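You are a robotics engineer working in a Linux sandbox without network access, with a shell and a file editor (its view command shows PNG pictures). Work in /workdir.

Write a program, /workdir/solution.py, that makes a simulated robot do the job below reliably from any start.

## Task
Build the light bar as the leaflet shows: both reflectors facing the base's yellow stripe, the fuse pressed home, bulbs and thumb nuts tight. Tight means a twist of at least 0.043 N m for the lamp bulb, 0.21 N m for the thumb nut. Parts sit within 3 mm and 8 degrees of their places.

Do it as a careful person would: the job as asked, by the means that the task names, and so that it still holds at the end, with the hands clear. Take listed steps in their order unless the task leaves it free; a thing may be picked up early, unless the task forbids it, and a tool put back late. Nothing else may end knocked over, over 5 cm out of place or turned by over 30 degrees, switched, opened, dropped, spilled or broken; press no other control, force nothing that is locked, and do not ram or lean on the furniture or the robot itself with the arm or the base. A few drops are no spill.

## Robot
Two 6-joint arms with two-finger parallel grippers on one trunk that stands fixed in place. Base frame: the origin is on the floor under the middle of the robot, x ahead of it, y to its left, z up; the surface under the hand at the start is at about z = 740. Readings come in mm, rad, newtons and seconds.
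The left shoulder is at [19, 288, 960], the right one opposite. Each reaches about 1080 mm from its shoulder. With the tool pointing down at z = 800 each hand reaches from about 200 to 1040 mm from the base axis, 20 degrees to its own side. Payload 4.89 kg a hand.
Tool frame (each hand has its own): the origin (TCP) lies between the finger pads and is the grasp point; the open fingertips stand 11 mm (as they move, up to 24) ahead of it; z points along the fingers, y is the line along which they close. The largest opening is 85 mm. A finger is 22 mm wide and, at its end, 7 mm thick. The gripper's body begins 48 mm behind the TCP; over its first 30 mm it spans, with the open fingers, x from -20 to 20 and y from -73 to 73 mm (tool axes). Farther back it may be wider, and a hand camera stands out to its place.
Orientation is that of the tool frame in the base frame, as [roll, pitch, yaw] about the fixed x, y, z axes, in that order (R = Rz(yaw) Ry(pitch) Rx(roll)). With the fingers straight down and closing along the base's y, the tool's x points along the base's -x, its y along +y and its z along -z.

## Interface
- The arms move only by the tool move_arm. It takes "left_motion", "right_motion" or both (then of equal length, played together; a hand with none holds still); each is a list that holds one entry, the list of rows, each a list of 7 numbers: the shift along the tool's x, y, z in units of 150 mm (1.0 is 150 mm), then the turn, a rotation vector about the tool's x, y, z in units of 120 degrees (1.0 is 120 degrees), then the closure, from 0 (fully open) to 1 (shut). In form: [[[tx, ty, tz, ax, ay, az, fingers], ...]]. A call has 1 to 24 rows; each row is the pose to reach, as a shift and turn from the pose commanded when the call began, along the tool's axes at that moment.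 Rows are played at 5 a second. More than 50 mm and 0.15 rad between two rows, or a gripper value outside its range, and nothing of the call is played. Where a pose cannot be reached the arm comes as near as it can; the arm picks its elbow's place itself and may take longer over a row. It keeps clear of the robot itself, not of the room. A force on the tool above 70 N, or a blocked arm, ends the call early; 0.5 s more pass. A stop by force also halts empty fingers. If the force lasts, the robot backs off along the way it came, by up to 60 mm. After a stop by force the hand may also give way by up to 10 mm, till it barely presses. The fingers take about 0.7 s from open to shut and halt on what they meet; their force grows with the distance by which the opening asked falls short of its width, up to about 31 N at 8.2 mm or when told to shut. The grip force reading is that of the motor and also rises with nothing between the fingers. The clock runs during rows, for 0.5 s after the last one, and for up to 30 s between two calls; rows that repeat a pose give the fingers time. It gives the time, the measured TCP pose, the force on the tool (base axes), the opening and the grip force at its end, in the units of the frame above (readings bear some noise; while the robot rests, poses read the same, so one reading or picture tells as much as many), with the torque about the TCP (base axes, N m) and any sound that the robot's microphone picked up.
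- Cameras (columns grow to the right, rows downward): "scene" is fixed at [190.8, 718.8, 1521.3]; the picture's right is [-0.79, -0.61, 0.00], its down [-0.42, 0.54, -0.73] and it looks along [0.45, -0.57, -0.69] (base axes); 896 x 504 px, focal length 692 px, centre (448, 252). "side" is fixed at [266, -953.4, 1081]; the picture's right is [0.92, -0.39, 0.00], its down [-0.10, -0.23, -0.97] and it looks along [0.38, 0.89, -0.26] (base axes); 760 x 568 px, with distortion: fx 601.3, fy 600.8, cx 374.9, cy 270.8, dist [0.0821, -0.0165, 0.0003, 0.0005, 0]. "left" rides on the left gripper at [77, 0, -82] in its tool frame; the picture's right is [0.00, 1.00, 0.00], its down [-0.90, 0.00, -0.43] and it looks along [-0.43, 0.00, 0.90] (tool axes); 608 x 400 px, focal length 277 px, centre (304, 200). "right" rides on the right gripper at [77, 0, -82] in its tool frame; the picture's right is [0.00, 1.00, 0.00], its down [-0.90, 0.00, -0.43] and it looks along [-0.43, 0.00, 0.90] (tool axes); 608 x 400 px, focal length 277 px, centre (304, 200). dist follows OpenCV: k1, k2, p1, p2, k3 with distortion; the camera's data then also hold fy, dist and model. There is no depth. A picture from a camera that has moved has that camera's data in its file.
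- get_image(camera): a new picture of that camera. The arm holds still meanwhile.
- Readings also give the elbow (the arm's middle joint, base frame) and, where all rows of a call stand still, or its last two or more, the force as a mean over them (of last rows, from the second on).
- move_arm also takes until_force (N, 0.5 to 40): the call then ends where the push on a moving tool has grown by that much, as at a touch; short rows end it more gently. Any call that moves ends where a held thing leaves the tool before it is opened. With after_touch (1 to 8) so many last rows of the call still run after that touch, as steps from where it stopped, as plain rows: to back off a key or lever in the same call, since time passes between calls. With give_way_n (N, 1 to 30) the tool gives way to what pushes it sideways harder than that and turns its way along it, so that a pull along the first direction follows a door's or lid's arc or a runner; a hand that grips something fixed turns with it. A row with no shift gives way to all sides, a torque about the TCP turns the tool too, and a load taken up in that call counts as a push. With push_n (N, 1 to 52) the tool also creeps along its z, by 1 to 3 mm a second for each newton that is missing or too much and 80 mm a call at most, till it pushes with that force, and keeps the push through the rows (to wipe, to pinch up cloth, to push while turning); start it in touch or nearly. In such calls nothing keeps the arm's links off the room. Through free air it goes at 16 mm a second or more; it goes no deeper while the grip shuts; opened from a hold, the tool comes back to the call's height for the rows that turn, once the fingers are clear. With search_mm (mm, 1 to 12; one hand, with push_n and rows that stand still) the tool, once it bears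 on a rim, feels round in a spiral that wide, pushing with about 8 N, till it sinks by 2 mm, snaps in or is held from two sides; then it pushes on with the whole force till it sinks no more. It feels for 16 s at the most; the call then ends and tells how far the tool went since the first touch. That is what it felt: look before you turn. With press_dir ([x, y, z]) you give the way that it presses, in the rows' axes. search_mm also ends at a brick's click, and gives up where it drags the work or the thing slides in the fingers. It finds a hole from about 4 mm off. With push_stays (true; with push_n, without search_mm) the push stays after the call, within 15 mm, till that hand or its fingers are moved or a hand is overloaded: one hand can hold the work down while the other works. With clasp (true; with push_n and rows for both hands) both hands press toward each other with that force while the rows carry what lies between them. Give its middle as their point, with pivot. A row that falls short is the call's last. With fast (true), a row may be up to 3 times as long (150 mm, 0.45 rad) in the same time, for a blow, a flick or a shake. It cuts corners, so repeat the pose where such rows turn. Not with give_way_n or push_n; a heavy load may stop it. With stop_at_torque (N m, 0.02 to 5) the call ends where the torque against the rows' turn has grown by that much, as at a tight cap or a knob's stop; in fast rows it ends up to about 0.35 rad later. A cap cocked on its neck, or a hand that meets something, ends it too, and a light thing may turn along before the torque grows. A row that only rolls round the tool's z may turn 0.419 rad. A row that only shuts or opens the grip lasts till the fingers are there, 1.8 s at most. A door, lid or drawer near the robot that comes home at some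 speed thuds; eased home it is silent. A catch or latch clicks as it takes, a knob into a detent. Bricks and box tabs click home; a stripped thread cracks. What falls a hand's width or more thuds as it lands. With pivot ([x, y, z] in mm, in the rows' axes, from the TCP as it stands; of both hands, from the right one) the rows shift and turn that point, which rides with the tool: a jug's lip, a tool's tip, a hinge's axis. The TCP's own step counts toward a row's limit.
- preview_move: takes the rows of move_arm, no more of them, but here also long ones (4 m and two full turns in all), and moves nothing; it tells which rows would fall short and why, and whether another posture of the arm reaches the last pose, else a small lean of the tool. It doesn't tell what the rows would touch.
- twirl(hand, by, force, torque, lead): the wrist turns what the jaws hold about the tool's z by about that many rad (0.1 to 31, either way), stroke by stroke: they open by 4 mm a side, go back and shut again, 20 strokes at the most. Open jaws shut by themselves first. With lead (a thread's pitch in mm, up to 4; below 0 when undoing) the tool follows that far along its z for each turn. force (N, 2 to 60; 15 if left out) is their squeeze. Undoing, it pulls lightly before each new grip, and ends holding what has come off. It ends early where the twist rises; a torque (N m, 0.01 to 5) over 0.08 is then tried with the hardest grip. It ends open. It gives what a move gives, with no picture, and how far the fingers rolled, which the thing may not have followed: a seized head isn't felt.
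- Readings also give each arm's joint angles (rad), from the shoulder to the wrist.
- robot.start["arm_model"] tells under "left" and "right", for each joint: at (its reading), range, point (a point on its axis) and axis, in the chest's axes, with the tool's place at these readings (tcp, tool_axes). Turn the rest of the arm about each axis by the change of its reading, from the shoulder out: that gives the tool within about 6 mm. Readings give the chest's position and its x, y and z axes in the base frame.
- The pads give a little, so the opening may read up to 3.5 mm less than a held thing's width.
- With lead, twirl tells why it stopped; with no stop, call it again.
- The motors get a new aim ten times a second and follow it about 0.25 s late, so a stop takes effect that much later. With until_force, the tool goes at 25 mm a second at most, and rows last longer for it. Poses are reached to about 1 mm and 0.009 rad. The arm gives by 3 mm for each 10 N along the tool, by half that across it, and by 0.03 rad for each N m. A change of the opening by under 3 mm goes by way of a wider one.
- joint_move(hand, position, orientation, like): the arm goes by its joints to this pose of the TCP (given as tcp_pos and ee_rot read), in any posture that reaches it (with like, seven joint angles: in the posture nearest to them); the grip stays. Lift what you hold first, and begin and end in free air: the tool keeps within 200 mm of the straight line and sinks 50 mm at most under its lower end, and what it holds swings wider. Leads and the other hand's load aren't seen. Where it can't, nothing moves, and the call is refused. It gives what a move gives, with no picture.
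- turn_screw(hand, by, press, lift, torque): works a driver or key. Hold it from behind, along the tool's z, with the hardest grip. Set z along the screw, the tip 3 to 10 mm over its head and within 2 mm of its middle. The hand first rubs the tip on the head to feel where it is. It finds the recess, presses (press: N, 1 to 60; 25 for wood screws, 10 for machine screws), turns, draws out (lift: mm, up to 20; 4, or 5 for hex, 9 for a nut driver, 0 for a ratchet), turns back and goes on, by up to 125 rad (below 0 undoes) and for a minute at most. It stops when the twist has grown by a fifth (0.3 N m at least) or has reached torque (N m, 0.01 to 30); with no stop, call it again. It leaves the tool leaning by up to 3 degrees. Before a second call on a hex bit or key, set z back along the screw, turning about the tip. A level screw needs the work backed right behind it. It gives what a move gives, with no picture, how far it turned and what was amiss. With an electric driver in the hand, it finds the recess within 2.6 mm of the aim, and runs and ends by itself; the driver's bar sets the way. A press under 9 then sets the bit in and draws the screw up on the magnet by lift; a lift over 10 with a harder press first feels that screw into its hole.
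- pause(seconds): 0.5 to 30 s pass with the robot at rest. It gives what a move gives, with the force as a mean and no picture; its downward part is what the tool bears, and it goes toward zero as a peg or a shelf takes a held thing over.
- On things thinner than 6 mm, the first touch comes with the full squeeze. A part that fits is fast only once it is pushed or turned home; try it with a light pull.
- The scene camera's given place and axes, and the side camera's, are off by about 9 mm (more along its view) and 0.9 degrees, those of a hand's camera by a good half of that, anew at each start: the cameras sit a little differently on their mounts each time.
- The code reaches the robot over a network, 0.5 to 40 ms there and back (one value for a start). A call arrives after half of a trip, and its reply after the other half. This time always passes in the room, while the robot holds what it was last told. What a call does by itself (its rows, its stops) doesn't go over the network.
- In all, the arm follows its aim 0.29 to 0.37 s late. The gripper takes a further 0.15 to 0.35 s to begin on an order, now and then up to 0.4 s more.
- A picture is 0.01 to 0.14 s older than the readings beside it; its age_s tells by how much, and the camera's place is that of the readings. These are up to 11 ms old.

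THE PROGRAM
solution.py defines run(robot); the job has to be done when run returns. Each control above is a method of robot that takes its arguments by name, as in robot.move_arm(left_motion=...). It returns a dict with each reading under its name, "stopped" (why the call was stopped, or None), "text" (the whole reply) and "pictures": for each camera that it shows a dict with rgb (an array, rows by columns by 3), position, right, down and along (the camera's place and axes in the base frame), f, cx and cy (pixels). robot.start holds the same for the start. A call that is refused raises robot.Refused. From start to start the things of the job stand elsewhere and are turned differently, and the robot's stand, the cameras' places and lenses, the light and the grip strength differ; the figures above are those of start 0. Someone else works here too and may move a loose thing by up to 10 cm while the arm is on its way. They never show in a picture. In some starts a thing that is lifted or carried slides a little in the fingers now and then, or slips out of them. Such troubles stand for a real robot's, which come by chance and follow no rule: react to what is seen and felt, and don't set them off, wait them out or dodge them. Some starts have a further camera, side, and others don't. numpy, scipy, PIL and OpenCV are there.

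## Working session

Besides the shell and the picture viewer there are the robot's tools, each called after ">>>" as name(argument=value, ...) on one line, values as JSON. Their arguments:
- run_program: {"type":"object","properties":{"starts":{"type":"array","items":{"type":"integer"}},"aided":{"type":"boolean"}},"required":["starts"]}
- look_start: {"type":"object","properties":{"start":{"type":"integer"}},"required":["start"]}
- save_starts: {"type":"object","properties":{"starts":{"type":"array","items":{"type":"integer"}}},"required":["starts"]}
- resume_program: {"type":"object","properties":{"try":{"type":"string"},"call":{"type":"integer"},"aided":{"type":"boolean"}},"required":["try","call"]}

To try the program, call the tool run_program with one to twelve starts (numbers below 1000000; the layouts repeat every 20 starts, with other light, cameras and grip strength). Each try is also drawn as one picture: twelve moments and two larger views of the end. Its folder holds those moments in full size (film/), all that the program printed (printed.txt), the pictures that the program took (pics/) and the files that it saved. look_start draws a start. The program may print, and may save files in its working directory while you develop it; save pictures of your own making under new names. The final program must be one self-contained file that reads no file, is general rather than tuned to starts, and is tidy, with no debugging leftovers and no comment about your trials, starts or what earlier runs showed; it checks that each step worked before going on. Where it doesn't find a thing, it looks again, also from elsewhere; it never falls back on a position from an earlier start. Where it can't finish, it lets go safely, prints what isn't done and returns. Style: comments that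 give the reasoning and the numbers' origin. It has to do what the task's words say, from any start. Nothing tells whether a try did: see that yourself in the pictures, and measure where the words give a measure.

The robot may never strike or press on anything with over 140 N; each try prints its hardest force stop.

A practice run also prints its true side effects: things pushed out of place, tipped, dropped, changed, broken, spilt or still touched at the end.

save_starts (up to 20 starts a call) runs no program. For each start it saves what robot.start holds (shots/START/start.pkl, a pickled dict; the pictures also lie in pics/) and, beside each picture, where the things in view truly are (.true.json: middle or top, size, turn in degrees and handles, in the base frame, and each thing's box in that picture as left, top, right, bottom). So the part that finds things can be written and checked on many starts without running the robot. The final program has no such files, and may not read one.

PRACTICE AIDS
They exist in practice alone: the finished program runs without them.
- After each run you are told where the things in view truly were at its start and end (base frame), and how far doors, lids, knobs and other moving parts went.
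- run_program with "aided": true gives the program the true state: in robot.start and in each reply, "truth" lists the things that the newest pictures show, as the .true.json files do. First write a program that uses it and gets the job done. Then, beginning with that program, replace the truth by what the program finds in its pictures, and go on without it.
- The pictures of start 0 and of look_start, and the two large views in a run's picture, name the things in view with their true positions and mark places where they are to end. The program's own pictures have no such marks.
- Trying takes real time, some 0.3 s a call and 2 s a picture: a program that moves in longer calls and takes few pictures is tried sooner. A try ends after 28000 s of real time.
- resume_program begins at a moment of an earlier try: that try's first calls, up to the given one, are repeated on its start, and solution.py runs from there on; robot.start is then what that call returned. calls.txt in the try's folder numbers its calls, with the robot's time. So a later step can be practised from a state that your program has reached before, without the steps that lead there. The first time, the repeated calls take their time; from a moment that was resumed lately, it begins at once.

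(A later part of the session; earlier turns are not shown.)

```bash
cd /workdir/src; cat g_arm.py h_world.py
```

```text
# ---------------------------------------------------------------------------
# The arms
# ---------------------------------------------------------------------------

class Trouble(Exception):
    """A step did not go as it should."""


class Arm:
    """One arm: what it can reach, where it is, and the calls that move it."""

    STEP, SWING = 45.0, 0.135  # a row may go 50 mm and 0.15 rad
    SCATTER = 0.45  # mm on each axis, by which a move misses the pose that was asked for

    def __init__(self, robot, side):
        self.robot, self.side = robot, side
        self.sign = 1 if side == "left" else -1
        model = robot.start["arm_model"][side]
        points, axes = np.array(model["point"]), np.array(model["axis"])
        self.root = points[0] @ np.array(robot.start["chest axes"]) + robot.start["chest position"]
        self.offset = (points[6] - points[0]) @ axes[1]
        self.upper, self.fore = (norm(np.cross(points[b] - points[a], axes[1])) for a, b in ((1, 3), (3, 4)))
        self.knuckle = abs((points[6] - points[4]) @ axes[5])
        self.length = abs((model["tcp"] - points[5]) @ axes[6])
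        self.roll_limit = model["range"][6][1] - 0.12
        self.mounting = Mounting()
        self.bias = EYE  # the camera's data tell the tool's pose better than the readings do
        self.closure = 0.0
        self.load, self.in_hand = None, EYE  # the thing that it holds, and that thing's pose in the tool frame
        self.held = OPEN  # the opening at which it took that thing
        self.heard = ""  # all sounds during its calls
        self.read(robot.start)
        self.aim, self.doubt = self.pose, self.SCATTER ** 2

    # The arm is built like a UR5: upper arm and forearm swing in one upright plane.

    def wrist(self, at, along):
        """The wrist's middle, the normal of the arm's plane, and the last link's direction."""
        middle = at - self.length * along
        x, y, _ = middle - self.root
        bearing = np.arctan2(y, x) - np.arcsin(np.clip(self.offset / np.hypot(x, y), -1, 1))
        normal = np.array([-np.sin(bearing), np.cos(bearing), 0])
        return middle, normal, unit(cross(along, normal))

    def roll(self, T):
        """The last joint's angle at a pose, apart from its sign."""
        ahead = self.wrist(T[:3, 3], T[:3, 2])[2]
        return np.arctan2(-ahead @ T[:3, 1], -ahead @ T[:3, 0])

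    def reaches(self, T):
        """Whether the arm gets there with its elbow still bent and its wrist off its stops."""
        middle, normal, ahead = self.wrist(T[:3, 3], T[:3, 2])
        span = middle - self.knuckle * ahead - self.offset * normal - self.root
        return (230 < norm(span) < self.upper + self.fore - 10 and abs(normal @ T[:3, 2]) < 0.9
                and abs(np.arctan2(-ahead @ T[:3, 1], -ahead @ T[:3, 0])) < self.roll_limit)

    def links(self, T):
        """Points round the wrist and the lower forearm, which are about 110 mm thick."""
        middle, normal, ahead = self.wrist(T[:3, 3], T[:3, 2])
        knuckle = middle - self.knuckle * ahead
        end = knuckle - self.offset * normal
        spine = np.array([middle, knuckle, (knuckle + end) / 2, end, end + 100 * unit(self.root - end)])
        return (spine[:, None] + 60 * np.r_[np.eye(3), -np.eye(3)]).reshape(-1, 3)

    def line(self, A, B, step=STEP):
        """Poses from A to B, a row apart. The wrist rolls the way that does not pass its stops."""
        rolls = self.roll(A), self.roll(B)

        def between(t):
            at, along = (1 - t) * A[:3, 3] + t * B[:3, 3], unit((1 - t) * A[:3, 2] + t * B[:3, 2])
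            ahead = self.wrist(at, along)[2]
            level = pose(np.array([-ahead, cross(ahead, along), along]).T, at)
            return level @ turn(z=-(1 - t) * rolls[0] - t * rolls[1])

        marks = [between(t) for t in np.linspace(0, 1, 5)]
        rows = 4 * np.max([gap(a, b) for a, b in zip(marks, marks[1:])] / np.array([step, self.SWING]))
        return [between(t) for t in np.linspace(0, 1, int(rows) + 2)[1:]]

    # Calls

    def read(self, reply):
        self.reply = reply
        self.reading = pose(Rotation.from_euler("xyz", reply[self.side + "_ee_rot"]).as_matrix(),
                            reply[self.side + "_tcp_pos"])
        self.width = reply[self.side + "_grip_width"]
        self.heard += str(reply.get("heard", ""))
        note(setattr(self, "force", np.array(reply[self.side + "_wrist_force"])))

    @property
    def pose(self):
        return self.biased(self.reading, self.bias)

    @staticmethod
    def biased(T, bias):
        return pose(bias[:3, :3] @ T[:3, :3], bias[:3, 3] + T[:3, 3])

    def call(self, name, **arguments):
        """A call after which only the readings tell what pose the robot aims at."""
        try:
            self.read(getattr(self.robot, name)(**arguments))
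        except self.robot.Refused as refusal:
            raise Trouble(f"the {self.side} arm refused a move ({refusal})") from None
        self.aim, self.doubt = self.pose, self.SCATTER ** 2
        self.mind_load()
        return self.reply

    def pause(self, seconds=0.5):
        self.read(self.robot.pause(seconds=seconds))
        self.mind_load()

    def mind_load(self):
        thing = self.load
        if thing:
            thing.pose = self.pose @ self.in_hand
            if self.width < self.held - 4:
                self.load = None
                thing.lose("has slipped out of the fingers")

    def play(self, poses, **options):
        """Move through poses, one to a row. Gives why the arm stopped early, or None."""
        for first in range(0, len(poses), 22):  # so that no row turns by over half a turn
            batch = poses[first:first + 22]
            steps = [inv(self.aim) @ T for T in batch]
            rows = [[*map(float, S[:3, 3] / 150), *map(float, rotvec(S) / deg(120)), self.closure] for S in steps]
            # Rows count from the pose last aimed at. It is not read out, so it is tracked
            # from the readings, which scatter round it.
            doubt = self.doubt + 0.01 + (0.002 * norm(steps[-1][:3, 3])) ** 2
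            stopped = self.call("move_arm", **{self.side + "_motion": [rows]}, **options)["stopped"]
            if stopped:
                return stopped
            if gap(self.pose, batch[-1])[0] < 3 and "push_n" not in options:
                self.aim[:3, 3] += (batch[-1] - self.aim)[:3, 3] * self.SCATTER ** 2 / (doubt + self.SCATTER ** 2)
                self.doubt = 1 / (1 / doubt + 1 / self.SCATTER ** 2)
        return None

    def follow(self, poses):
        """Go through free air. The arm lags after a long way, and is then sent to the last pose again."""
        stopped = self.play(poses + poses[-1:])
        if not stopped and 3 < gap(self.pose, poses[-1])[0] < 25:
            stopped = self.play(self.line(self.aim, poses[-1]))
        distance, angle = gap(self.pose, poses[-1])
        if stopped or distance > 6 or angle > 0.05:
            raise Trouble(f"the {self.side} arm did not get to its pose ({stopped or 'out of reach'})")

    def move(self, T, step=STEP):
        self.follow(self.line(self.aim, T, step))

    def feel(self, T, force=4):
        """Go slowly toward a pose. Gives whether the tool met something on the way."""
        return bool(self.play(self.line(self.aim, T, 20), until_force=force))

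    def push(self, depth, force, **options):
        """Creep straight down by up to a depth, till the tool bears a force; a force below 0 pulls up.

        Unlike a move, this adds no scatter. It goes at 2 mm a second for each newton, and a row lasts 0.2 s.
        """
        for rows in range(4 + int(max(depth, 0) / (0.36 * abs(force))), 0, -22):
            way = -np.sign(force) * self.aim[2, :3]
            self.play([self.aim] * min(rows, 22), push_n=abs(force), press_dir=way.tolist(), **options)

    def settle(self, T, within=0.4):
        """Try for a pose until the foot of what is held, or else the TCP, is that near to its place in x and y."""
        point = self.in_hand[:3, 3] * bool(self.load)
        for attempt in range(12):
            miss = apply(self.pose, point) - apply(T, point)
            askew = gap(self.pose, T)[1] > 0.008 + 0.001 * attempt
            if norm(miss[:2]) < within * 1.06 ** attempt and abs(miss[2]) < 1 and not askew:
                break
            goal = T if askew else pose(self.aim[:3, :3], apply(T, point) - self.pose[:3, :3] @ point)
            if gap(goal, self.aim)[0] < 0.6:  # the arm ignores a smaller step
                goal = at_height(goal, self.aim[2, 3] + np.copysign(0.6, (goal - self.aim)[2, 3]))
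            self.move(goal)

    def fingers(self, width):
        self.closure = float(np.clip(1 - width / OPEN, 0, 1))
        aim, doubt = self.aim, self.doubt
        self.play([aim, aim])
        self.aim, self.doubt = aim, doubt

    def look(self):
        self.pause()  # a picture is up to 0.14 s older than its camera's data
        view = View(self.robot.get_image(camera=self.side)["pictures"][self.side], self.mounting, self.width)
        before = self.pose
        self.bias = pose(view.tool[:3, :3] @ self.reading[:3, :3].T, (view.tool - self.reading)[:3, 3])
        self.aim = self.pose @ inv(before) @ self.aim
        return view


# ---------------------------------------------------------------------------
# What is known of the bench, and how the hands get about over it
# ---------------------------------------------------------------------------

class Thing:
    """A thing with its last known pose, and the one that it was last on its way to."""

    def __init__(self, kind):
        self.kind, self.pose, self.goal = kind, None, None
        self.lost = True
        self.seated = False

    def haunts(self):
        """The poses at which to look for it first."""
        return [T for T in (self.pose, self.goal) if T is not None]

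    def footprint(self):
        return cv2.convexHull(np.float32(apply(self.pose, self.kind.shape.corners)[:, :2]))

    def lose(self, why):
        """Give up the step at hand, and have the thing looked for again."""
        self.lost, self.seated = True, False
        raise Trouble(f"the {self.kind.name} {why}")


class Relief:
    """How high things stand on the bench, as a map with cells of 1 mm. Whatever is above it can rise freely."""

    LOW, SIZE = np.array([150, -900]), np.array([1150, 1800])

    def __init__(self, bodies, floor=BENCH):
        top = np.full(self.SIZE, floor, np.float32)
        for shape, T in bodies:
            points = apply(T, shape.cloud)
            np.maximum.at(top, self.cells(points), np.float32(points[:, 2]))
        self.maps = {0: cv2.morphologyEx(top, cv2.MORPH_CLOSE, np.ones((5, 5)))}

    def cells(self, points):
        return tuple(np.clip(points[:, :2] - self.LOW, 0, self.SIZE - 1).astype(int).T)

    def headroom(self, points, margin):
        """By how much some points clear all that stands within a margin of them."""
        if margin not in self.maps:
            self.maps[margin] = cv2.dilate(self.maps[0], disc(min(margin, 4)), iterations=max(1, int(margin / 4)))
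        return np.min(points[:, 2] - self.maps[margin][self.cells(points)])


ALOFT = BENCH + STUD_TOP  # no part that stands on the bench is taller than the studs


class Bench:
    def __init__(self):
        self.base, self.leaflet, self.holder = Thing(BASE), Thing(LEAFLET), Thing(HOLDER)
        self.parts = [Thing(kind) for kind in PARTS for _ in range(kind.count)]
        self.things = [self.base, self.leaflet, self.holder, *self.parts]
        self.outline = None

    def bodies(self, *but):
        return [(thing.kind.shape, thing.pose) for thing in self.things if not thing.lost and thing not in but]

    def missing(self):
        """The things to be looked for, the large ones first. The job can be done without the holder."""
        lost = [thing for thing in self.things if thing.lost]
        return sorted(lost, key=lambda thing: -thing.kind.shape.radius) if lost != [self.holder] else []

    def ceiling(self):
        """How high a missing thing may reach: one that has fallen may lie on others, but no higher than it was."""
        tops = [thing.kind.top(EYE if thing.pose is None else thing.pose) for thing in self.missing()]
        return max(ALOFT, *tops) if tops else BENCH

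    def inside(self, point):
        """How far a point lies within the bench's edges."""
        return cv2.pointPolygonTest(self.outline, (float(point[0]), float(point[1])), True)

    def beneath(self, kind, T, *but):
        """The kinds of the things over which a thing's middle is at a pose."""
        point = apply(T, kind.shape.middle)[:2].tolist()
        return {thing.kind for thing in self.things if not thing.lost and thing not in but
                and cv2.pointPolygonTest(thing.footprint(), point, False) > 0}

    def place(self, thing, T):
        """Note where a thing has been seen. The base is loose too, and takes its parts along."""
        if thing is self.base:
            for part in self.parts:
                if part.seated:
                    part.pose = T @ inv(thing.pose) @ part.pose
        thing.pose, thing.lost = T, False


BERTH, CLEAR = 20, 15  # mm kept beside and under a travelling hand, which cuts corners


def clear_height(arm, T, cloud, relief, floor=BENCH):
    """How high the tool must be to travel at a pose; the cloud is the hand with its load."""
    points = np.r_[apply(T, cloud), arm.links(T)]
    return T[2, 3] + max(0.0, CLEAR - relief.headroom(points, BERTH), CLEAR + floor - points[:, 2].min())


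def cruise(arm, path, cloud, relief, floor):
    """A path raised over all that is on the way."""
    for _ in range(20):
        # The arm lags by about two rows, so each height is gained that much earlier and kept that much longer.
        heights = np.pad([clear_height(arm, T, cloud, relief, floor) for T in path], 2)
        heights = np.array([max(heights[k:k + 5]) for k in range(len(path))])
        ridge = np.minimum(np.maximum.accumulate(heights), np.maximum.accumulate(heights[::-1])[::-1])
        stations = [at_height(T, z) for T, z in zip(path, ridge)]
        if all(map(arm.reaches, stations)):
            break
        # The higher the hand, the less far it reaches.
        path = [T if arm.reaches(station) else shift(*5 * unit((arm.root - T[:3, 3])[:2])) @ T
                for T, station in zip(path, stations)]
    return stations


class Pilot:
    """Takes the hands from place to place. One works at a time, while the other waits at its own side."""

    def __init__(self, robot, bench):
        self.bench = bench
        self.arms = [Arm(robot, "left"), Arm(robot, "right")]
        self.parked = set()
        self.caution = 0.0  # mm that are added where the height of things is not known

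    def park(self, arm):
        if arm not in self.parked:
            self.fly(arm, tool_pose((420, arm.sign * 560, 1050)))
            self.parked.add(arm)

    def travel(self, arm, goal):
        """Go to a pose, or to as near above it as is safe at speed."""
        self.park(self.arms[arm is self.arms[0]])
        self.parked.discard(arm)
        self.fly(arm, goal)

    def peril(self, arm, stations):
        """How badly a load would fall if it slipped out somewhere on a way: from high up, or near the bench's edge."""
        kind, poses = arm.load.kind, [T @ arm.in_hand for T in stations]
        return sum(kind.bottom(T) - BENCH + max(0.0, 80 + kind.shape.radius - self.bench.inside(T[:3, 3])) for T in poses)

    def course(self, arm, goal, cloud, relief, floor):
        """The stations on the way to a goal."""
        path = [arm.aim] + arm.line(arm.aim, goal, 30)
        if norm((goal - arm.aim)[:2, 3]) < 60:
            return cruise(arm, path, cloud, relief, floor)
        if not arm.load:  # an empty hand passes over the parts, wherever these may have been moved
            return cruise(arm, path, cloud, relief, max(floor, ALOFT + self.caution))
        # A load stays low, and comes in to its place from the side on which that is possible for longest.
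        paths = [path]
        for side, reach, axis in itertools.product(BOTH, (25, 80), self.bench.base.pose[:3, :2].T):
            corner = shift(*side * (reach + arm.load.kind.shape.radius) * axis) @ goal
            if arm.reaches(corner):
                paths.append([arm.aim] + arm.line(arm.aim, corner, 30) + arm.line(corner, goal, 30))
        ways = [cruise(arm, path, cloud, relief, floor) for path in paths]
        note("ways", arm.load.kind.name, [(len(way), round(self.peril(arm, way)), round(max(arm.load.kind.bottom(T @ arm.in_hand) for T in way) - BENCH)) for way in ways])
        return min(ways, key=lambda way: self.peril(arm, way))

    def fly(self, arm, goal):
        """Go straight up, across and straight down."""
        relief, floor = Relief(self.bench.bodies(arm.load)), self.bench.ceiling()
        floor += self.caution * (floor > BENCH)
        cloud = hand_cloud(round(np.clip(arm.width, 0, OPEN)))
        cloud = np.r_[cloud, apply(arm.in_hand, arm.load.kind.shape.points) if arm.load else hand_cloud(OPEN)]
        first, last = (at_height(T, clear_height(arm, T, cloud, relief, floor)) for T in (arm.aim, goal))
        poses = arm.line(arm.aim, first, 12)
        while poses[1:] and not arm.reaches(poses[-1]):
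            poses.pop()
        for station in poses[-1:] + self.course(arm, goal, cloud, relief, floor) + [last] * bool(arm.reaches(last)):
            poses += arm.line(poses[-1], station)
        try:
            arm.follow(poses)
        except Trouble:
            if "force" in (arm.reply["stopped"] or ""):  # something stands where it was not thought to
                self.caution += 40
                for part in self.bench.parts:
                    part.lost |= not part.seated and part is not arm.load and not part.lost and gap(part.pose, arm.pose)[0] < 300
            raise
```

```bash
cd /workdir/src; cat i_plan.py j_scout.py
```

```text
# ---------------------------------------------------------------------------
# Choosing grips
# ---------------------------------------------------------------------------

SLIGHT, WIDE, ROUND = (0, -12, 12, -24, 24), tuple(range(-60, 61, 10)), tuple(range(-170, 181, 10))

# The pads meet a part either side of a point, closing along its y turned by yaw, across a width.
# Their tips pass the point by up to a bite, and stay above the height low, under which the seat is in the way.
# Before and after, they stand open by play more. The tool may lean about the line of closing, by these degrees.
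# A rough pinch is not square to the part, which turns as the pads close.
Pinch = namedtuple("Pinch", "point yaw width bite low play leans cost rough", defaults=[0, 16, WIDE, 0, False])
Move = namedtuple("Move", "cost arm pinch start grip goal")

ACROSS = np.pi / 2
STEEP = np.cos(deg(62))  # a hand that leans farther brings its wrist too near the bench
SKEW = np.sin(deg(35))  # how far from level the fingers may close
MOUTH = 11, deg(12)  # a part that is this near to its seat has entered it
HANDY = 0.8, 0.5  # takes a place toward the robot and toward its middle, where both hands reach
DOME_PINCHES = [Pinch((7.5, 0, 102), 0, 12, 8, 93.5, 20, WIDE), Pinch((7.5, 0, 102), ACROSS, 74, 8, 93.5, 11, WIDE, 0.8)]
PINCHES = {
    BUSH: [Pinch((0, 0, 5), 0, 32.6, 4)],
    GEAR: [Pinch((0, 0, 5), deg(yaw), 56, 4, leans=SLIGHT, cost=abs(yaw) / 200) for yaw in (0, -45, 45, 90)],
    MOTOR: [Pinch((0, 18.5, 12), ACROSS, 24, 6, 4.5, 12, ROUND), Pinch((0, 18.5, 15), 0, 30, 4, 10.5, 9, ROUND, 0.4)],
    BULB: [Pinch((0, 0, 32), 0, 19, 7, leans=ROUND)],
    REFLECTOR: [Pinch((0, 7, 51), ACROSS, 52, 9, leans=ROUND), Pinch((0, 17, 52), 0, 4.5, 7, leans=ROUND, cost=2)],
    FUSE: [Pinch((0, 0, 21), ACROSS, 29, 6, 8, 10, ROUND), Pinch((0, 0, 21), 0, 9, 6, 10, 12, ROUND)],
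    MIRROR: [Pinch((0, 0, 61), 0, 26, 7, leans=ROUND)],
    RED: DOME_PINCHES,
    AMBER: DOME_PINCHES,
    COVER: [Pinch((0, 0, 95), 0, 10, 6, 88, 16, WIDE), Pinch((0, 0, 95), ACROSS, 38, 6, 88, 14, WIDE, 0.8),
            Pinch((0, 0, 102.5), 0, 10, 6, leans=(-90, -75, 75, 90), cost=1),
            Pinch((0, 68.75, 70), ACROSS, 56, 8, leans=(-110, -90, -70), cost=1),
            Pinch((0, 68.75, 10), 0, 2.5, 8, leans=tuple(range(120, 241, 15)), cost=3)],
    NUT: [Pinch((0, 0, 11), 0, 27.5, 5, 5, 12, ROUND)],
}


@cache
def contacts(kind, pinch):
    """The points of a part that lie in the plane of either pad."""
    across = apply(inv(tool_pose(pinch.point, pinch.yaw)), kind.shape.cloud)[:, 1]
    return [kind.shape.cloud[abs(side * across - pinch.width / 2) < 1.3] for side in BOTH]


def hold(kind, pinch, grip):
    """How far a part could slide in a grip before it is off the pads, which are 22 mm wide."""
    sides = (apply(inv(grip), points) for points in contacts(kind, pinch))
    return min(np.minimum(11 - abs(points[:, 0]), tip_of(pinch.width) - points[:, 2]).max() for points in sides)


@cache
def deepest_grip(kind, pinch, lean, floor):
    """The tool's pose in a part's frame, and its hold. The floor is the plane on which the part lies, in that frame.

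    The tips clear the floor and the seat by 1.5 mm. A leaning pad reaches lowest
    with one corner, so it may hold better a little aside of the pinch's point.
    """
    def grip(aside):
        T = tool_pose(pinch.point, pinch.yaw, deg(lean)) @ shift(aside)
        bites = [(height - 1.5 - 11 * abs(x) - (pinch.width + pinch.play) / 2 * abs(y)) / -z
                 for x, y, z, height in np.array([floor, (0, 0, 1, -pinch.low)]) @ T if z < -STEEP]
        T = T @ shift(z=round(min([pinch.bite, *bites]), 1) - tip_of(pinch.width))
        return T, hold(kind, pinch, T) - abs(aside) / 20

    centred = grip(0)
    return centred if centred[1] > 7 else max(map(grip, range(-10, 11, 2)), key=lambda pair: pair[1])


def downward(T):
    """Whether the fingers point downward at a tool pose, and close about level."""
    return T[2, 2] < -STEEP and abs(T[2, 1]) < SKEW


def strain(arm, T):
    """How awkward a tool pose is."""
    cramped = arm.sign * T[1, 3] < -320 or T[0, 3] - arm.length * T[0, 2] < 300  # by the other arm, or the trunk
    if cramped or not downward(T) or not arm.reaches(T):
        return np.inf
    lean = np.pi - tilt_of(T)
    return 1.3 * lean + lean ** 4 + 0.03 * arm.roll(T) ** 2 + max(0.0, -arm.sign * T[1, 3]) / 800


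class Planner:
    """Finds the arm and grip with which one thing gets from a pose to another."""

    def __init__(self, pilot, thing):
        self.pilot, self.thing, self.kind = pilot, thing, thing.kind
        self.relief = Relief(pilot.bench.bodies(thing))

    def squeeze(self, arm, pinch, T, grip):
        """A cost for how near to other things the hand comes when it grips the thing at pose T."""
        tool, cloud = T @ grip, hand_cloud(round(min(OPEN, pinch.width + pinch.play)))
        points = np.r_[apply(tool, cloud), arm.links(tool)]
        body = np.r_[cloud[:, 2] < -10, np.ones(len(points) - len(cloud))]  # only the fingers may come close from above
        for margin, cost in ((8, 0.0), (4, 0.3), (1.5, 1.2)):
            if self.relief.headroom(points - np.outer(body, [0, 0, margin]), margin) > 0.3:
                laden = np.r_[cloud, apply(inv(grip), self.kind.shape.points)]
                top = max(clear_height(arm, tool, laden, self.relief), tool[2, 3] + 35)
                return cost if arm.reaches(at_height(tool, top)) else np.inf
        return np.inf

    def picks(self, start, upright=False):
        """All ways to grip the thing, with their cost. With upright, the tool must lie along the thing's axis."""
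        floor = start[2] - [0, 0, 0, max(BENCH, self.kind.bottom(start))]
        for pinch in PINCHES[self.kind]:
            for lean, spin in itertools.product((0,) if upright else pinch.leans, twins(self.kind, EYE, 24)):
                T = start @ spin
                if not downward(T @ tool_pose(pinch.point, pinch.yaw, deg(lean))):
                    continue
                grip, depth = deepest_grip(self.kind, pinch, lean, tuple(np.round(floor @ spin, 3)))
                for flip, arm in itertools.product((EYE, HALF), self.pilot.arms) if depth > 3 else ():
                    blind = 0.5 * (self.kind is REFLECTOR and flip is HALF)  # from behind, its shell hides its foot
                    cost = pinch.cost + blind + 0.1 * max(0.0, 10 - depth) ** 2 + strain(arm, T @ grip @ flip)
                    yield Move(cost, arm, pinch, T, grip @ flip, None)

    def snatches(self, start):
        """Rough grips from straight above, at any turn and a little aside, for a thing that is hemmed in."""
        shape, top, bottom = self.kind.shape, self.kind.top(start), self.kind.bottom(start)
        tips = max(top - 40, min((top + bottom) / 2 - 2.5, top - 12), bottom + 2)
        for yaw, aside in itertools.product(deg(np.arange(0, 360, 10)), (0, -4, 4, -8, 8)):
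            T = tool_pose(apply(start, shape.middle), yaw) @ shift(aside)
            x, y, _ = apply(inv(T) @ start, shape.cloud).T
            low, high = y[abs(x) < 13].min(), y[abs(x) < 13].max()
            if high - low < OPEN - 8:
                pinch = Pinch(shape.middle, 0, high - low, 0, play=8, rough=True)
                T = at_height(T @ shift(y=(low + high) / 2), tips + tip_of(pinch.width - 10))
                for arm in self.pilot.arms:
                    yield Move(pinch.width / 10 + abs(aside) / 8 + strain(arm, T), arm, pinch, start, inv(start) @ T, None)

    def ending(self, move, goal):
        """The cost of the best way to set the thing down at a goal with a move's grip, and its pose there."""
        best = np.inf, goal
        options = [(strain(move.arm, T @ move.grip), T) for T in twins(self.kind, goal)]
        for cost, T in sorted(options, key=lambda option: option[0]):
            if cost < best[0] and (cost := cost + self.squeeze(move.arm, move.pinch, T, move.grip)) < best[0]:
                best = cost, T
        return best

    def direct(self, picks, goal, limit=np.inf):
        """The best single move that begins with one of some picks, or None."""
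        best, endings = None, {}
        for move in sorted(picks, key=lambda move: move.cost):
            if move.cost >= limit:
                break
            key = move.arm, move.grip.tobytes()
            if key not in endings:
                endings[key] = self.ending(move, goal)
            cost = move.cost + endings[key][0]
            if cost < limit and (cost := cost + self.squeeze(move.arm, move.pinch, move.start, move.grip)) < limit:
                best, limit = move._replace(cost=cost, goal=endings[key][1]), cost
        return best

    def spots(self, near):
        """A few free places on the bench, the roomy ones near a point first."""
        bench, size = self.pilot.bench, self.kind.shape.radius
        room = cv2.distanceTransform(np.uint8(self.relief.maps[0] < BENCH + 1), cv2.DIST_L2, 5)
        grid = np.mgrid[380:900:15, -600:601:15].reshape(2, -1).T
        room = np.minimum(room[self.relief.cells(grid)], [2 * bench.inside(point) - 50 for point in grid]) - size
        spots = []
        for k in np.argsort(norm(grid - near, axis=1) / 6 - np.minimum(room, 50)):
            if room[k] > 12 and bench.inside(grid[k]) > size and all(norm(grid[k] - spot) > 70 for spot in spots):
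                spots.append(grid[k])
        return spots[:10]

    def halts(self, near, rest, use_holder=False):
        """Groups of poses in which the thing can be set down, to be gripped anew or by the other hand."""
        holder = self.pilot.bench.holder
        if use_holder and self.kind in STANDS and not holder.lost:
            stands = (holder.pose @ stand for stand in STANDS[self.kind])
            yield [T for T in stands if self.relief.headroom(T[None, :3, 3], 8) > -11]  # if empty: they are 10 mm deep
        for spot in self.spots(near):
            yield [shift(*spot, BENCH) @ turn(z=deg(yaw)) @ rest
                   for yaw in range(0, 360 if tilt_of(rest) > 0.1 else 360 // (self.kind.fold or 8), 45)]

    def refuge(self, move):
        """What becomes of a move that cannot be finished: one that sets the thing down nearby, or where it was."""
        for halts in self.halts(move.arm.pose[:2, 3] * [0.8, 1], self.kind.steady[0], self.kind is BULB):
            cost, goal = min((self.ending(move, halt) for halt in halts), key=lambda way: way[0], default=(np.inf, None))
            if cost < np.inf and not self.pilot.bench.missing():
                return move._replace(goal=goal)
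        return move._replace(goal=move.start)

    def route(self, start, goal, upright):
        """The move to the goal, or else the first of two, or None."""
        # What has fallen onto the base is put on the bench first, so that the work can be looked over.
        fallen = BASE in self.pilot.bench.beneath(self.kind, start) and not alike(self.kind, start, goal, *MOUTH)
        best = None if fallen else self.direct(self.picks(start, upright), goal)
        limit = best.cost - 2.5 if best else np.inf  # what the risks of another grip are worth
        picks = list(self.picks(start)) if limit > 1 else []
        for halts in self.halts(goal[:2, 3] * HANDY, self.kind.steady[0], tilt_of(start) > deg(30)) if picks else ():
            for halt in halts:
                first = self.direct(picks, halt, limit)
                second = first and self.direct(self.picks(halt, upright), goal, limit - first.cost)
                if second:
                    best, limit = first, first.cost + second.cost
            if limit < 3.5:
                break
        return best

    def detour(self, start, goal, upright):
        """For a thing that has fallen badly: a move that lays it down so that there is a route from there, or None."""
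        picks = list(self.picks(start))
        for rest in (*self.kind.steady[1:], self.kind.laid(start), self.kind.steady[0]):
            moves = (self.direct(picks, halt) for halts in self.halts(goal[:2, 3] * HANDY, rest) for halt in halts)
            for move in sorted(itertools.islice(filter(None, moves), 8), key=lambda move: move.cost):
                if self.route(move.goal, goal, upright):
                    return move
        return None

    def rescue(self, start, goal):
        """A move that merely gets the thing out into the open, or None."""
        picks = list(self.snatches(start))
        halts = itertools.chain(*self.halts(goal[:2, 3] * HANDY, self.kind.laid(start)))
        return next(filter(None, (self.direct(picks, halt) for halt in halts)), None)

    def next_move(self, goal, upright):
        start = self.thing.pose
        move = self.route(start, goal, upright) or self.detour(start, goal, upright) or self.rescue(start, goal)
        if not move:
            self.thing.lose("lies where neither hand can take it")
        return move


# ---------------------------------------------------------------------------
# Looking round
# ---------------------------------------------------------------------------

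SURE, LIKELY = 0.42, 0.27  # matches above which a thing is there, and is worth a closer look


class Scout:
    """Finds the things with the hand cameras, which are far more exact than the fixed ones once calibrated."""

    HEIGHT = 1020  # for the tool while the bench is unknown: its tips then clear the leaflet, the tallest thing

    def __init__(self, pilot):
        self.pilot, self.bench = pilot, pilot.bench

    def picture(self, arm, T):
        self.pilot.travel(arm, T)
        if arm.closure and not arm.load:
            arm.fingers(OPEN)
        return arm.look()

    def glance(self, arm, poses):
        """The views, one or none, from the first of some poses that an arm reaches."""
        with suppress(Trouble):
            return [self.picture(arm, T) for T in itertools.islice(filter(arm.reaches, poses), 1)]
        return []

    def gaze(self, arm, point, yaw, distance, lean=0.0):
        """Glance at a point with the camera on a given side of it. Far points are looked at aslant."""
        T = tool_pose((0, 0, 0), yaw, lean)
        T = shift(*point - apply(T @ MOUNT, [0, 0, distance])) @ T
        x, y = unit((arm.root - point)[:2])
        return self.glance(arm, (about(point, turn(-angle * y, angle * x)) @ T for angle in deg(np.arange(0, 44, 4))))

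    def end_view(self, arm, dome):
        """A view of the nearer end of a dome, which tells whether that is the closed one."""
        end = max(dome.pose, dome.pose @ HALF, key=lambda T: T[:3, 0] @ (arm.root - T[:3, 3]))
        return self.gaze(arm, apply(end, [60, 0, 45]), yaw_of(end) + np.pi, 270, deg(10))

    def overview(self, arm, offset=(0, 0)):
        """Pictures of one half of the bench. Every place shows in several, in case something hides it."""
        views = []
        for x, y, yaw in ((-130, 90, 0), (-130, 330, 0), (-10, 430, 0), (-10, 220, 0),
                          (110, 220, 0), (130, 400, 0), (90, 400, -90), (-90, 330, -90)):
            x, y = self.bench.base.pose[:2, 3] + [x, arm.sign * y] + offset
            poses = (tool_pose((x - back, y, self.HEIGHT), arm.sign * deg(yaw), deg(-10 if yaw else back / 8 - 10))
                     for back in range(0, 300, 10))
            views += self.glance(arm, poses)
        return views

    def close_ups(self, point, yaws=(0, -80, 80), distance=250, lean=-10):
        arm = min(self.pilot.arms, key=lambda arm: norm(arm.root - point) + 150 * (arm in self.pilot.parked))
        return [view for yaw in yaws for view in self.gaze(arm, point, deg(yaw), distance, deg(lean))]

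    def spot_base(self, views):
        """The base's rough pose, or None. Only the white socket tells one end from the other."""
        chart, socket = Chart(views, (350, -600), (1250, 600), 4), Shape(BASE_OUTLINE.solids[1:])
        poses = [fit(BASE_OUTLINE, T, views, reaches=(10, 6, 4, 3)) for T in chart.guesses(BASE, [0], 3)]
        poses = [T for T in poses if edge_match(BASE_OUTLINE, T, views) > 0.25]
        best = max(poses, key=lambda T: colour_match(socket, T, views), default=None)
        return best if poses and colour_match(socket, best, views) > 0.2 else None

    def find_base(self, arm):
        for x, y in ((690, 40), (600, 160), (720, -100), (740, 200)):
            base = self.spot_base([self.picture(arm, tool_pose((x, arm.sign * y, self.HEIGHT + 20), 0, deg(-8)))])
            if base is not None:
                return base
        raise Trouble("the base is not to be seen")

    def calibrate(self, arm):
        """Calibrate a camera on the base. Gives the pictures, which also cover that arm's half of the bench."""
        base = self.bench.base
        for _ in range(3):
            if base.lost:
                self.bench.place(base, self.find_base(arm))
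            views = self.overview(arm)
            point = base.pose[:3, 3] + [0, arm.sign * 75, FLOOR]
            for yaw, lean in ((-130, -10), (-75, 0), (0, 15), (0, -15), (90, 0), (165, -10)):
                views += self.gaze(arm, point, -arm.sign * deg(yaw), 260, deg(lean))
            self.bench.place(base, fit_mounting(views, base.pose))
            note("calibrated", arm.side, arm.mounting.offset[:3, 3], rotvec(arm.mounting.offset) * 1000, edge_match(BASE.shape, base.pose, views))
            if edge_match(BASE.shape, base.pose, views) > 0.55:  # about 0.75, unless the base was moved meanwhile
                return views
            base.lost, arm.mounting = True, Mounting()
        raise Trouble(f"the {arm.side} camera could not be calibrated")

    def survey(self):
        """Find everything on the bench."""
        bench = self.bench
        views = [view for arm in self.pilot.arms for view in self.calibrate(arm)]
        middle = bench.base.pose[:2, 3]
        chart = Chart(views, middle - [400, 800], middle + [500, 800], 4)
        bench.outline = chart.outline()
        self.identify([bench.leaflet], chart)
        if bench.leaflet.lost:
            raise Trouble("the leaflet is not to be seen")
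        self.search(views)

    def watch(self, view):
        """Notice it if a loose part is not in a picture that ought to show it well: a hand could run into it."""
        for part in self.bench.parts:
            if not (part.seated or part.lost):
                sight = part.kind.shape, part.pose, [view], self.bench.bodies(part)
                if edge_span(*sight) > 80 and edge_match(*sight) < 0.1:
                    part.lose("has been moved")

    def vacant(self, kind, T):
        """Whether there is room for a thing on the bench. The fuse, which topples easily, may lean on others."""
        under = self.bench.beneath(kind, T)
        if under:
            return kind is FUSE and not under & {BASE, LEAFLET} and kind.bottom(T) > BENCH - 3
        return kind.bottom(T) < BENCH + 8 and self.bench.inside(T[:3, 3]) > 5

    def unclaimed(self, kind, T, *but):
        """Whether a pose is over the bench, and not that of a thing that is already known."""
        known = (thing.pose for thing in self.bench.things if thing.kind is kind and not thing.lost and thing not in but)
        return self.bench.inside(T[:3, 3]) > 5 and not any(alike(kind, T, U, 15, np.pi) for U in known)

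    def judge(self, kind, T, views, loose):
        others = self.bench.bodies()
        views = best_views(kind.shape, T, views, others, 12 if kind.shape.radius > 100 else 5)
        T, merit = refine(kind, T, views, others, max(3.0, kind.shape.radius / 9), loose)
        return right_way_round(kind, T, views, others), merit

    def finds(self, things, chart, fallen):
        """Poses for some things of one kind, each with its match, the best first."""
        kind, last = things[0].kind, [T for thing in things for T in thing.haunts()]
        loose = fallen or kind is FUSE
        guesses = last + chart.guesses(kind, [0], 3 * len(things) + 2, self.vacant)
        if loose:
            guesses += chart.guesses(kind, range(1, len(kind.rests)), 6, self.vacant)
        finds = [self.judge(kind, T, chart.views, loose) for T in guesses]
        if fallen and last and sum(merit > 0.5 and self.unclaimed(kind, T) for T, merit in finds) < len(things):
            finds += [self.judge(kind, T, chart.views, loose) for T in self.perches(kind, last, chart)]
        finds.sort(key=lambda find: -find[1])
        note("finds", kind.name, [(T[:3, 3].round().tolist(), round(np.degrees(tilt_of(T))), round(float(m), 2)) for T, m in finds[:5]])
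        return finds

    def perches(self, kind, last, chart):
        """Rough poses for a part that does not lie flat on the bench, but on other things near its last place."""
        def near(kind, T):
            return self.unclaimed(kind, T) and any(norm((T - U)[:2, 3]) < 130 + kind.shape.radius for U in last)

        seeds = [T for rest in range(len(kind.rests)) for T in chart.guesses(kind, [rest], 3, near, FLOOR)]
        return seeds + Swarm(kind, chart.views, self.bench.bodies()).guesses(seeds + 3 * last)

    def study(self, thing, T):
        """Measure a fallen part near a pose anew: how it leans shows only from near and aslant."""
        kind, others = thing.kind, self.bench.bodies(thing)
        views = self.close_ups(apply(T, kind.shape.middle), (150, 75, 0, -75, -150), 150 + kind.shape.radius, 12)
        finds = [refine(kind, U, views, others, 3, True) for U in [T] + thing.haunts() + Swarm(kind, views, others).guesses([T])]
        note("study", kind.name, [(U[:3, 3].round().tolist(), round(np.degrees(tilt_of(U))), round(float(m), 2)) for U, m in finds])
        return max(finds, key=lambda find: find[1])

    def identify(self, things, chart, any_way=False):
        """Find things on a chart; with any_way, parts may have fallen. Doubtful finds get a closer look."""
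        doubts = []
        for kind in dict.fromkeys(thing.kind for thing in things):
            wanted, fallen = [thing for thing in things if thing.kind is kind], any_way and kind in PARTS
            allowed, doubtful = self.unclaimed if fallen else self.vacant, []
            for T, merit in self.finds(wanted, chart, fallen):
                if wanted and merit > SURE and allowed(kind, T):
                    self.bench.place(wanted.pop(), T)
                elif merit > LIKELY and not (fallen and any(alike(kind, T, U, 20, np.pi) for U in doubtful)):
                    doubtful.append(T)
            doubts += [(wanted, kind, T, fallen, allowed) for T in doubtful if kind is not LEAFLET]
        for wanted, kind, T, fallen, allowed in doubts:
            if wanted and allowed(kind, T):
                if fallen:
                    T, merit = self.study(wanted[-1], T)
                else:
                    T, merit = self.judge(kind, T, self.close_ups(apply(T, kind.shape.middle)), kind is FUSE)
                note("doubt", kind.name, T[:3, 3], merit)
                if merit > (SURE + LIKELY) / 2 and allowed(kind, T):
                    self.bench.place(wanted.pop(), T)

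    def search(self, views=()):
        """Look for all that is missing: round its last place, and then over the whole bench, from new places each time."""
        bench = self.bench
        strays = [thing for thing in bench.missing() if thing.pose is not None]
        for thing in strays:
            if thing.lost:
                point = np.r_[thing.pose[:2, 3], BENCH]
                chart = Chart(self.close_ups(point, (-150, -75, 0, 75, 150), 300), point[:2] - 220, point[:2] + 220)
                self.identify(bench.missing(), chart, True)
        for offset in ((0, 0), (-60, 50), (40, -70)):
            if bench.missing():
                fresh = views or [view for arm in self.pilot.arms for view in self.overview(arm, offset)]
                self.identify(bench.missing(), Chart(fresh, bench.outline.min(0), bench.outline.max(0)), not views)
                views = ()
        for thing in strays:
            if not thing.lost and thing.kind.shape.radius < 60 and bench.beneath(thing.kind, thing.pose, thing):
                T, merit = self.study(thing, thing.pose)
                if merit > LIKELY and self.unclaimed(thing.kind, T, thing):
                    thing.pose = T
```

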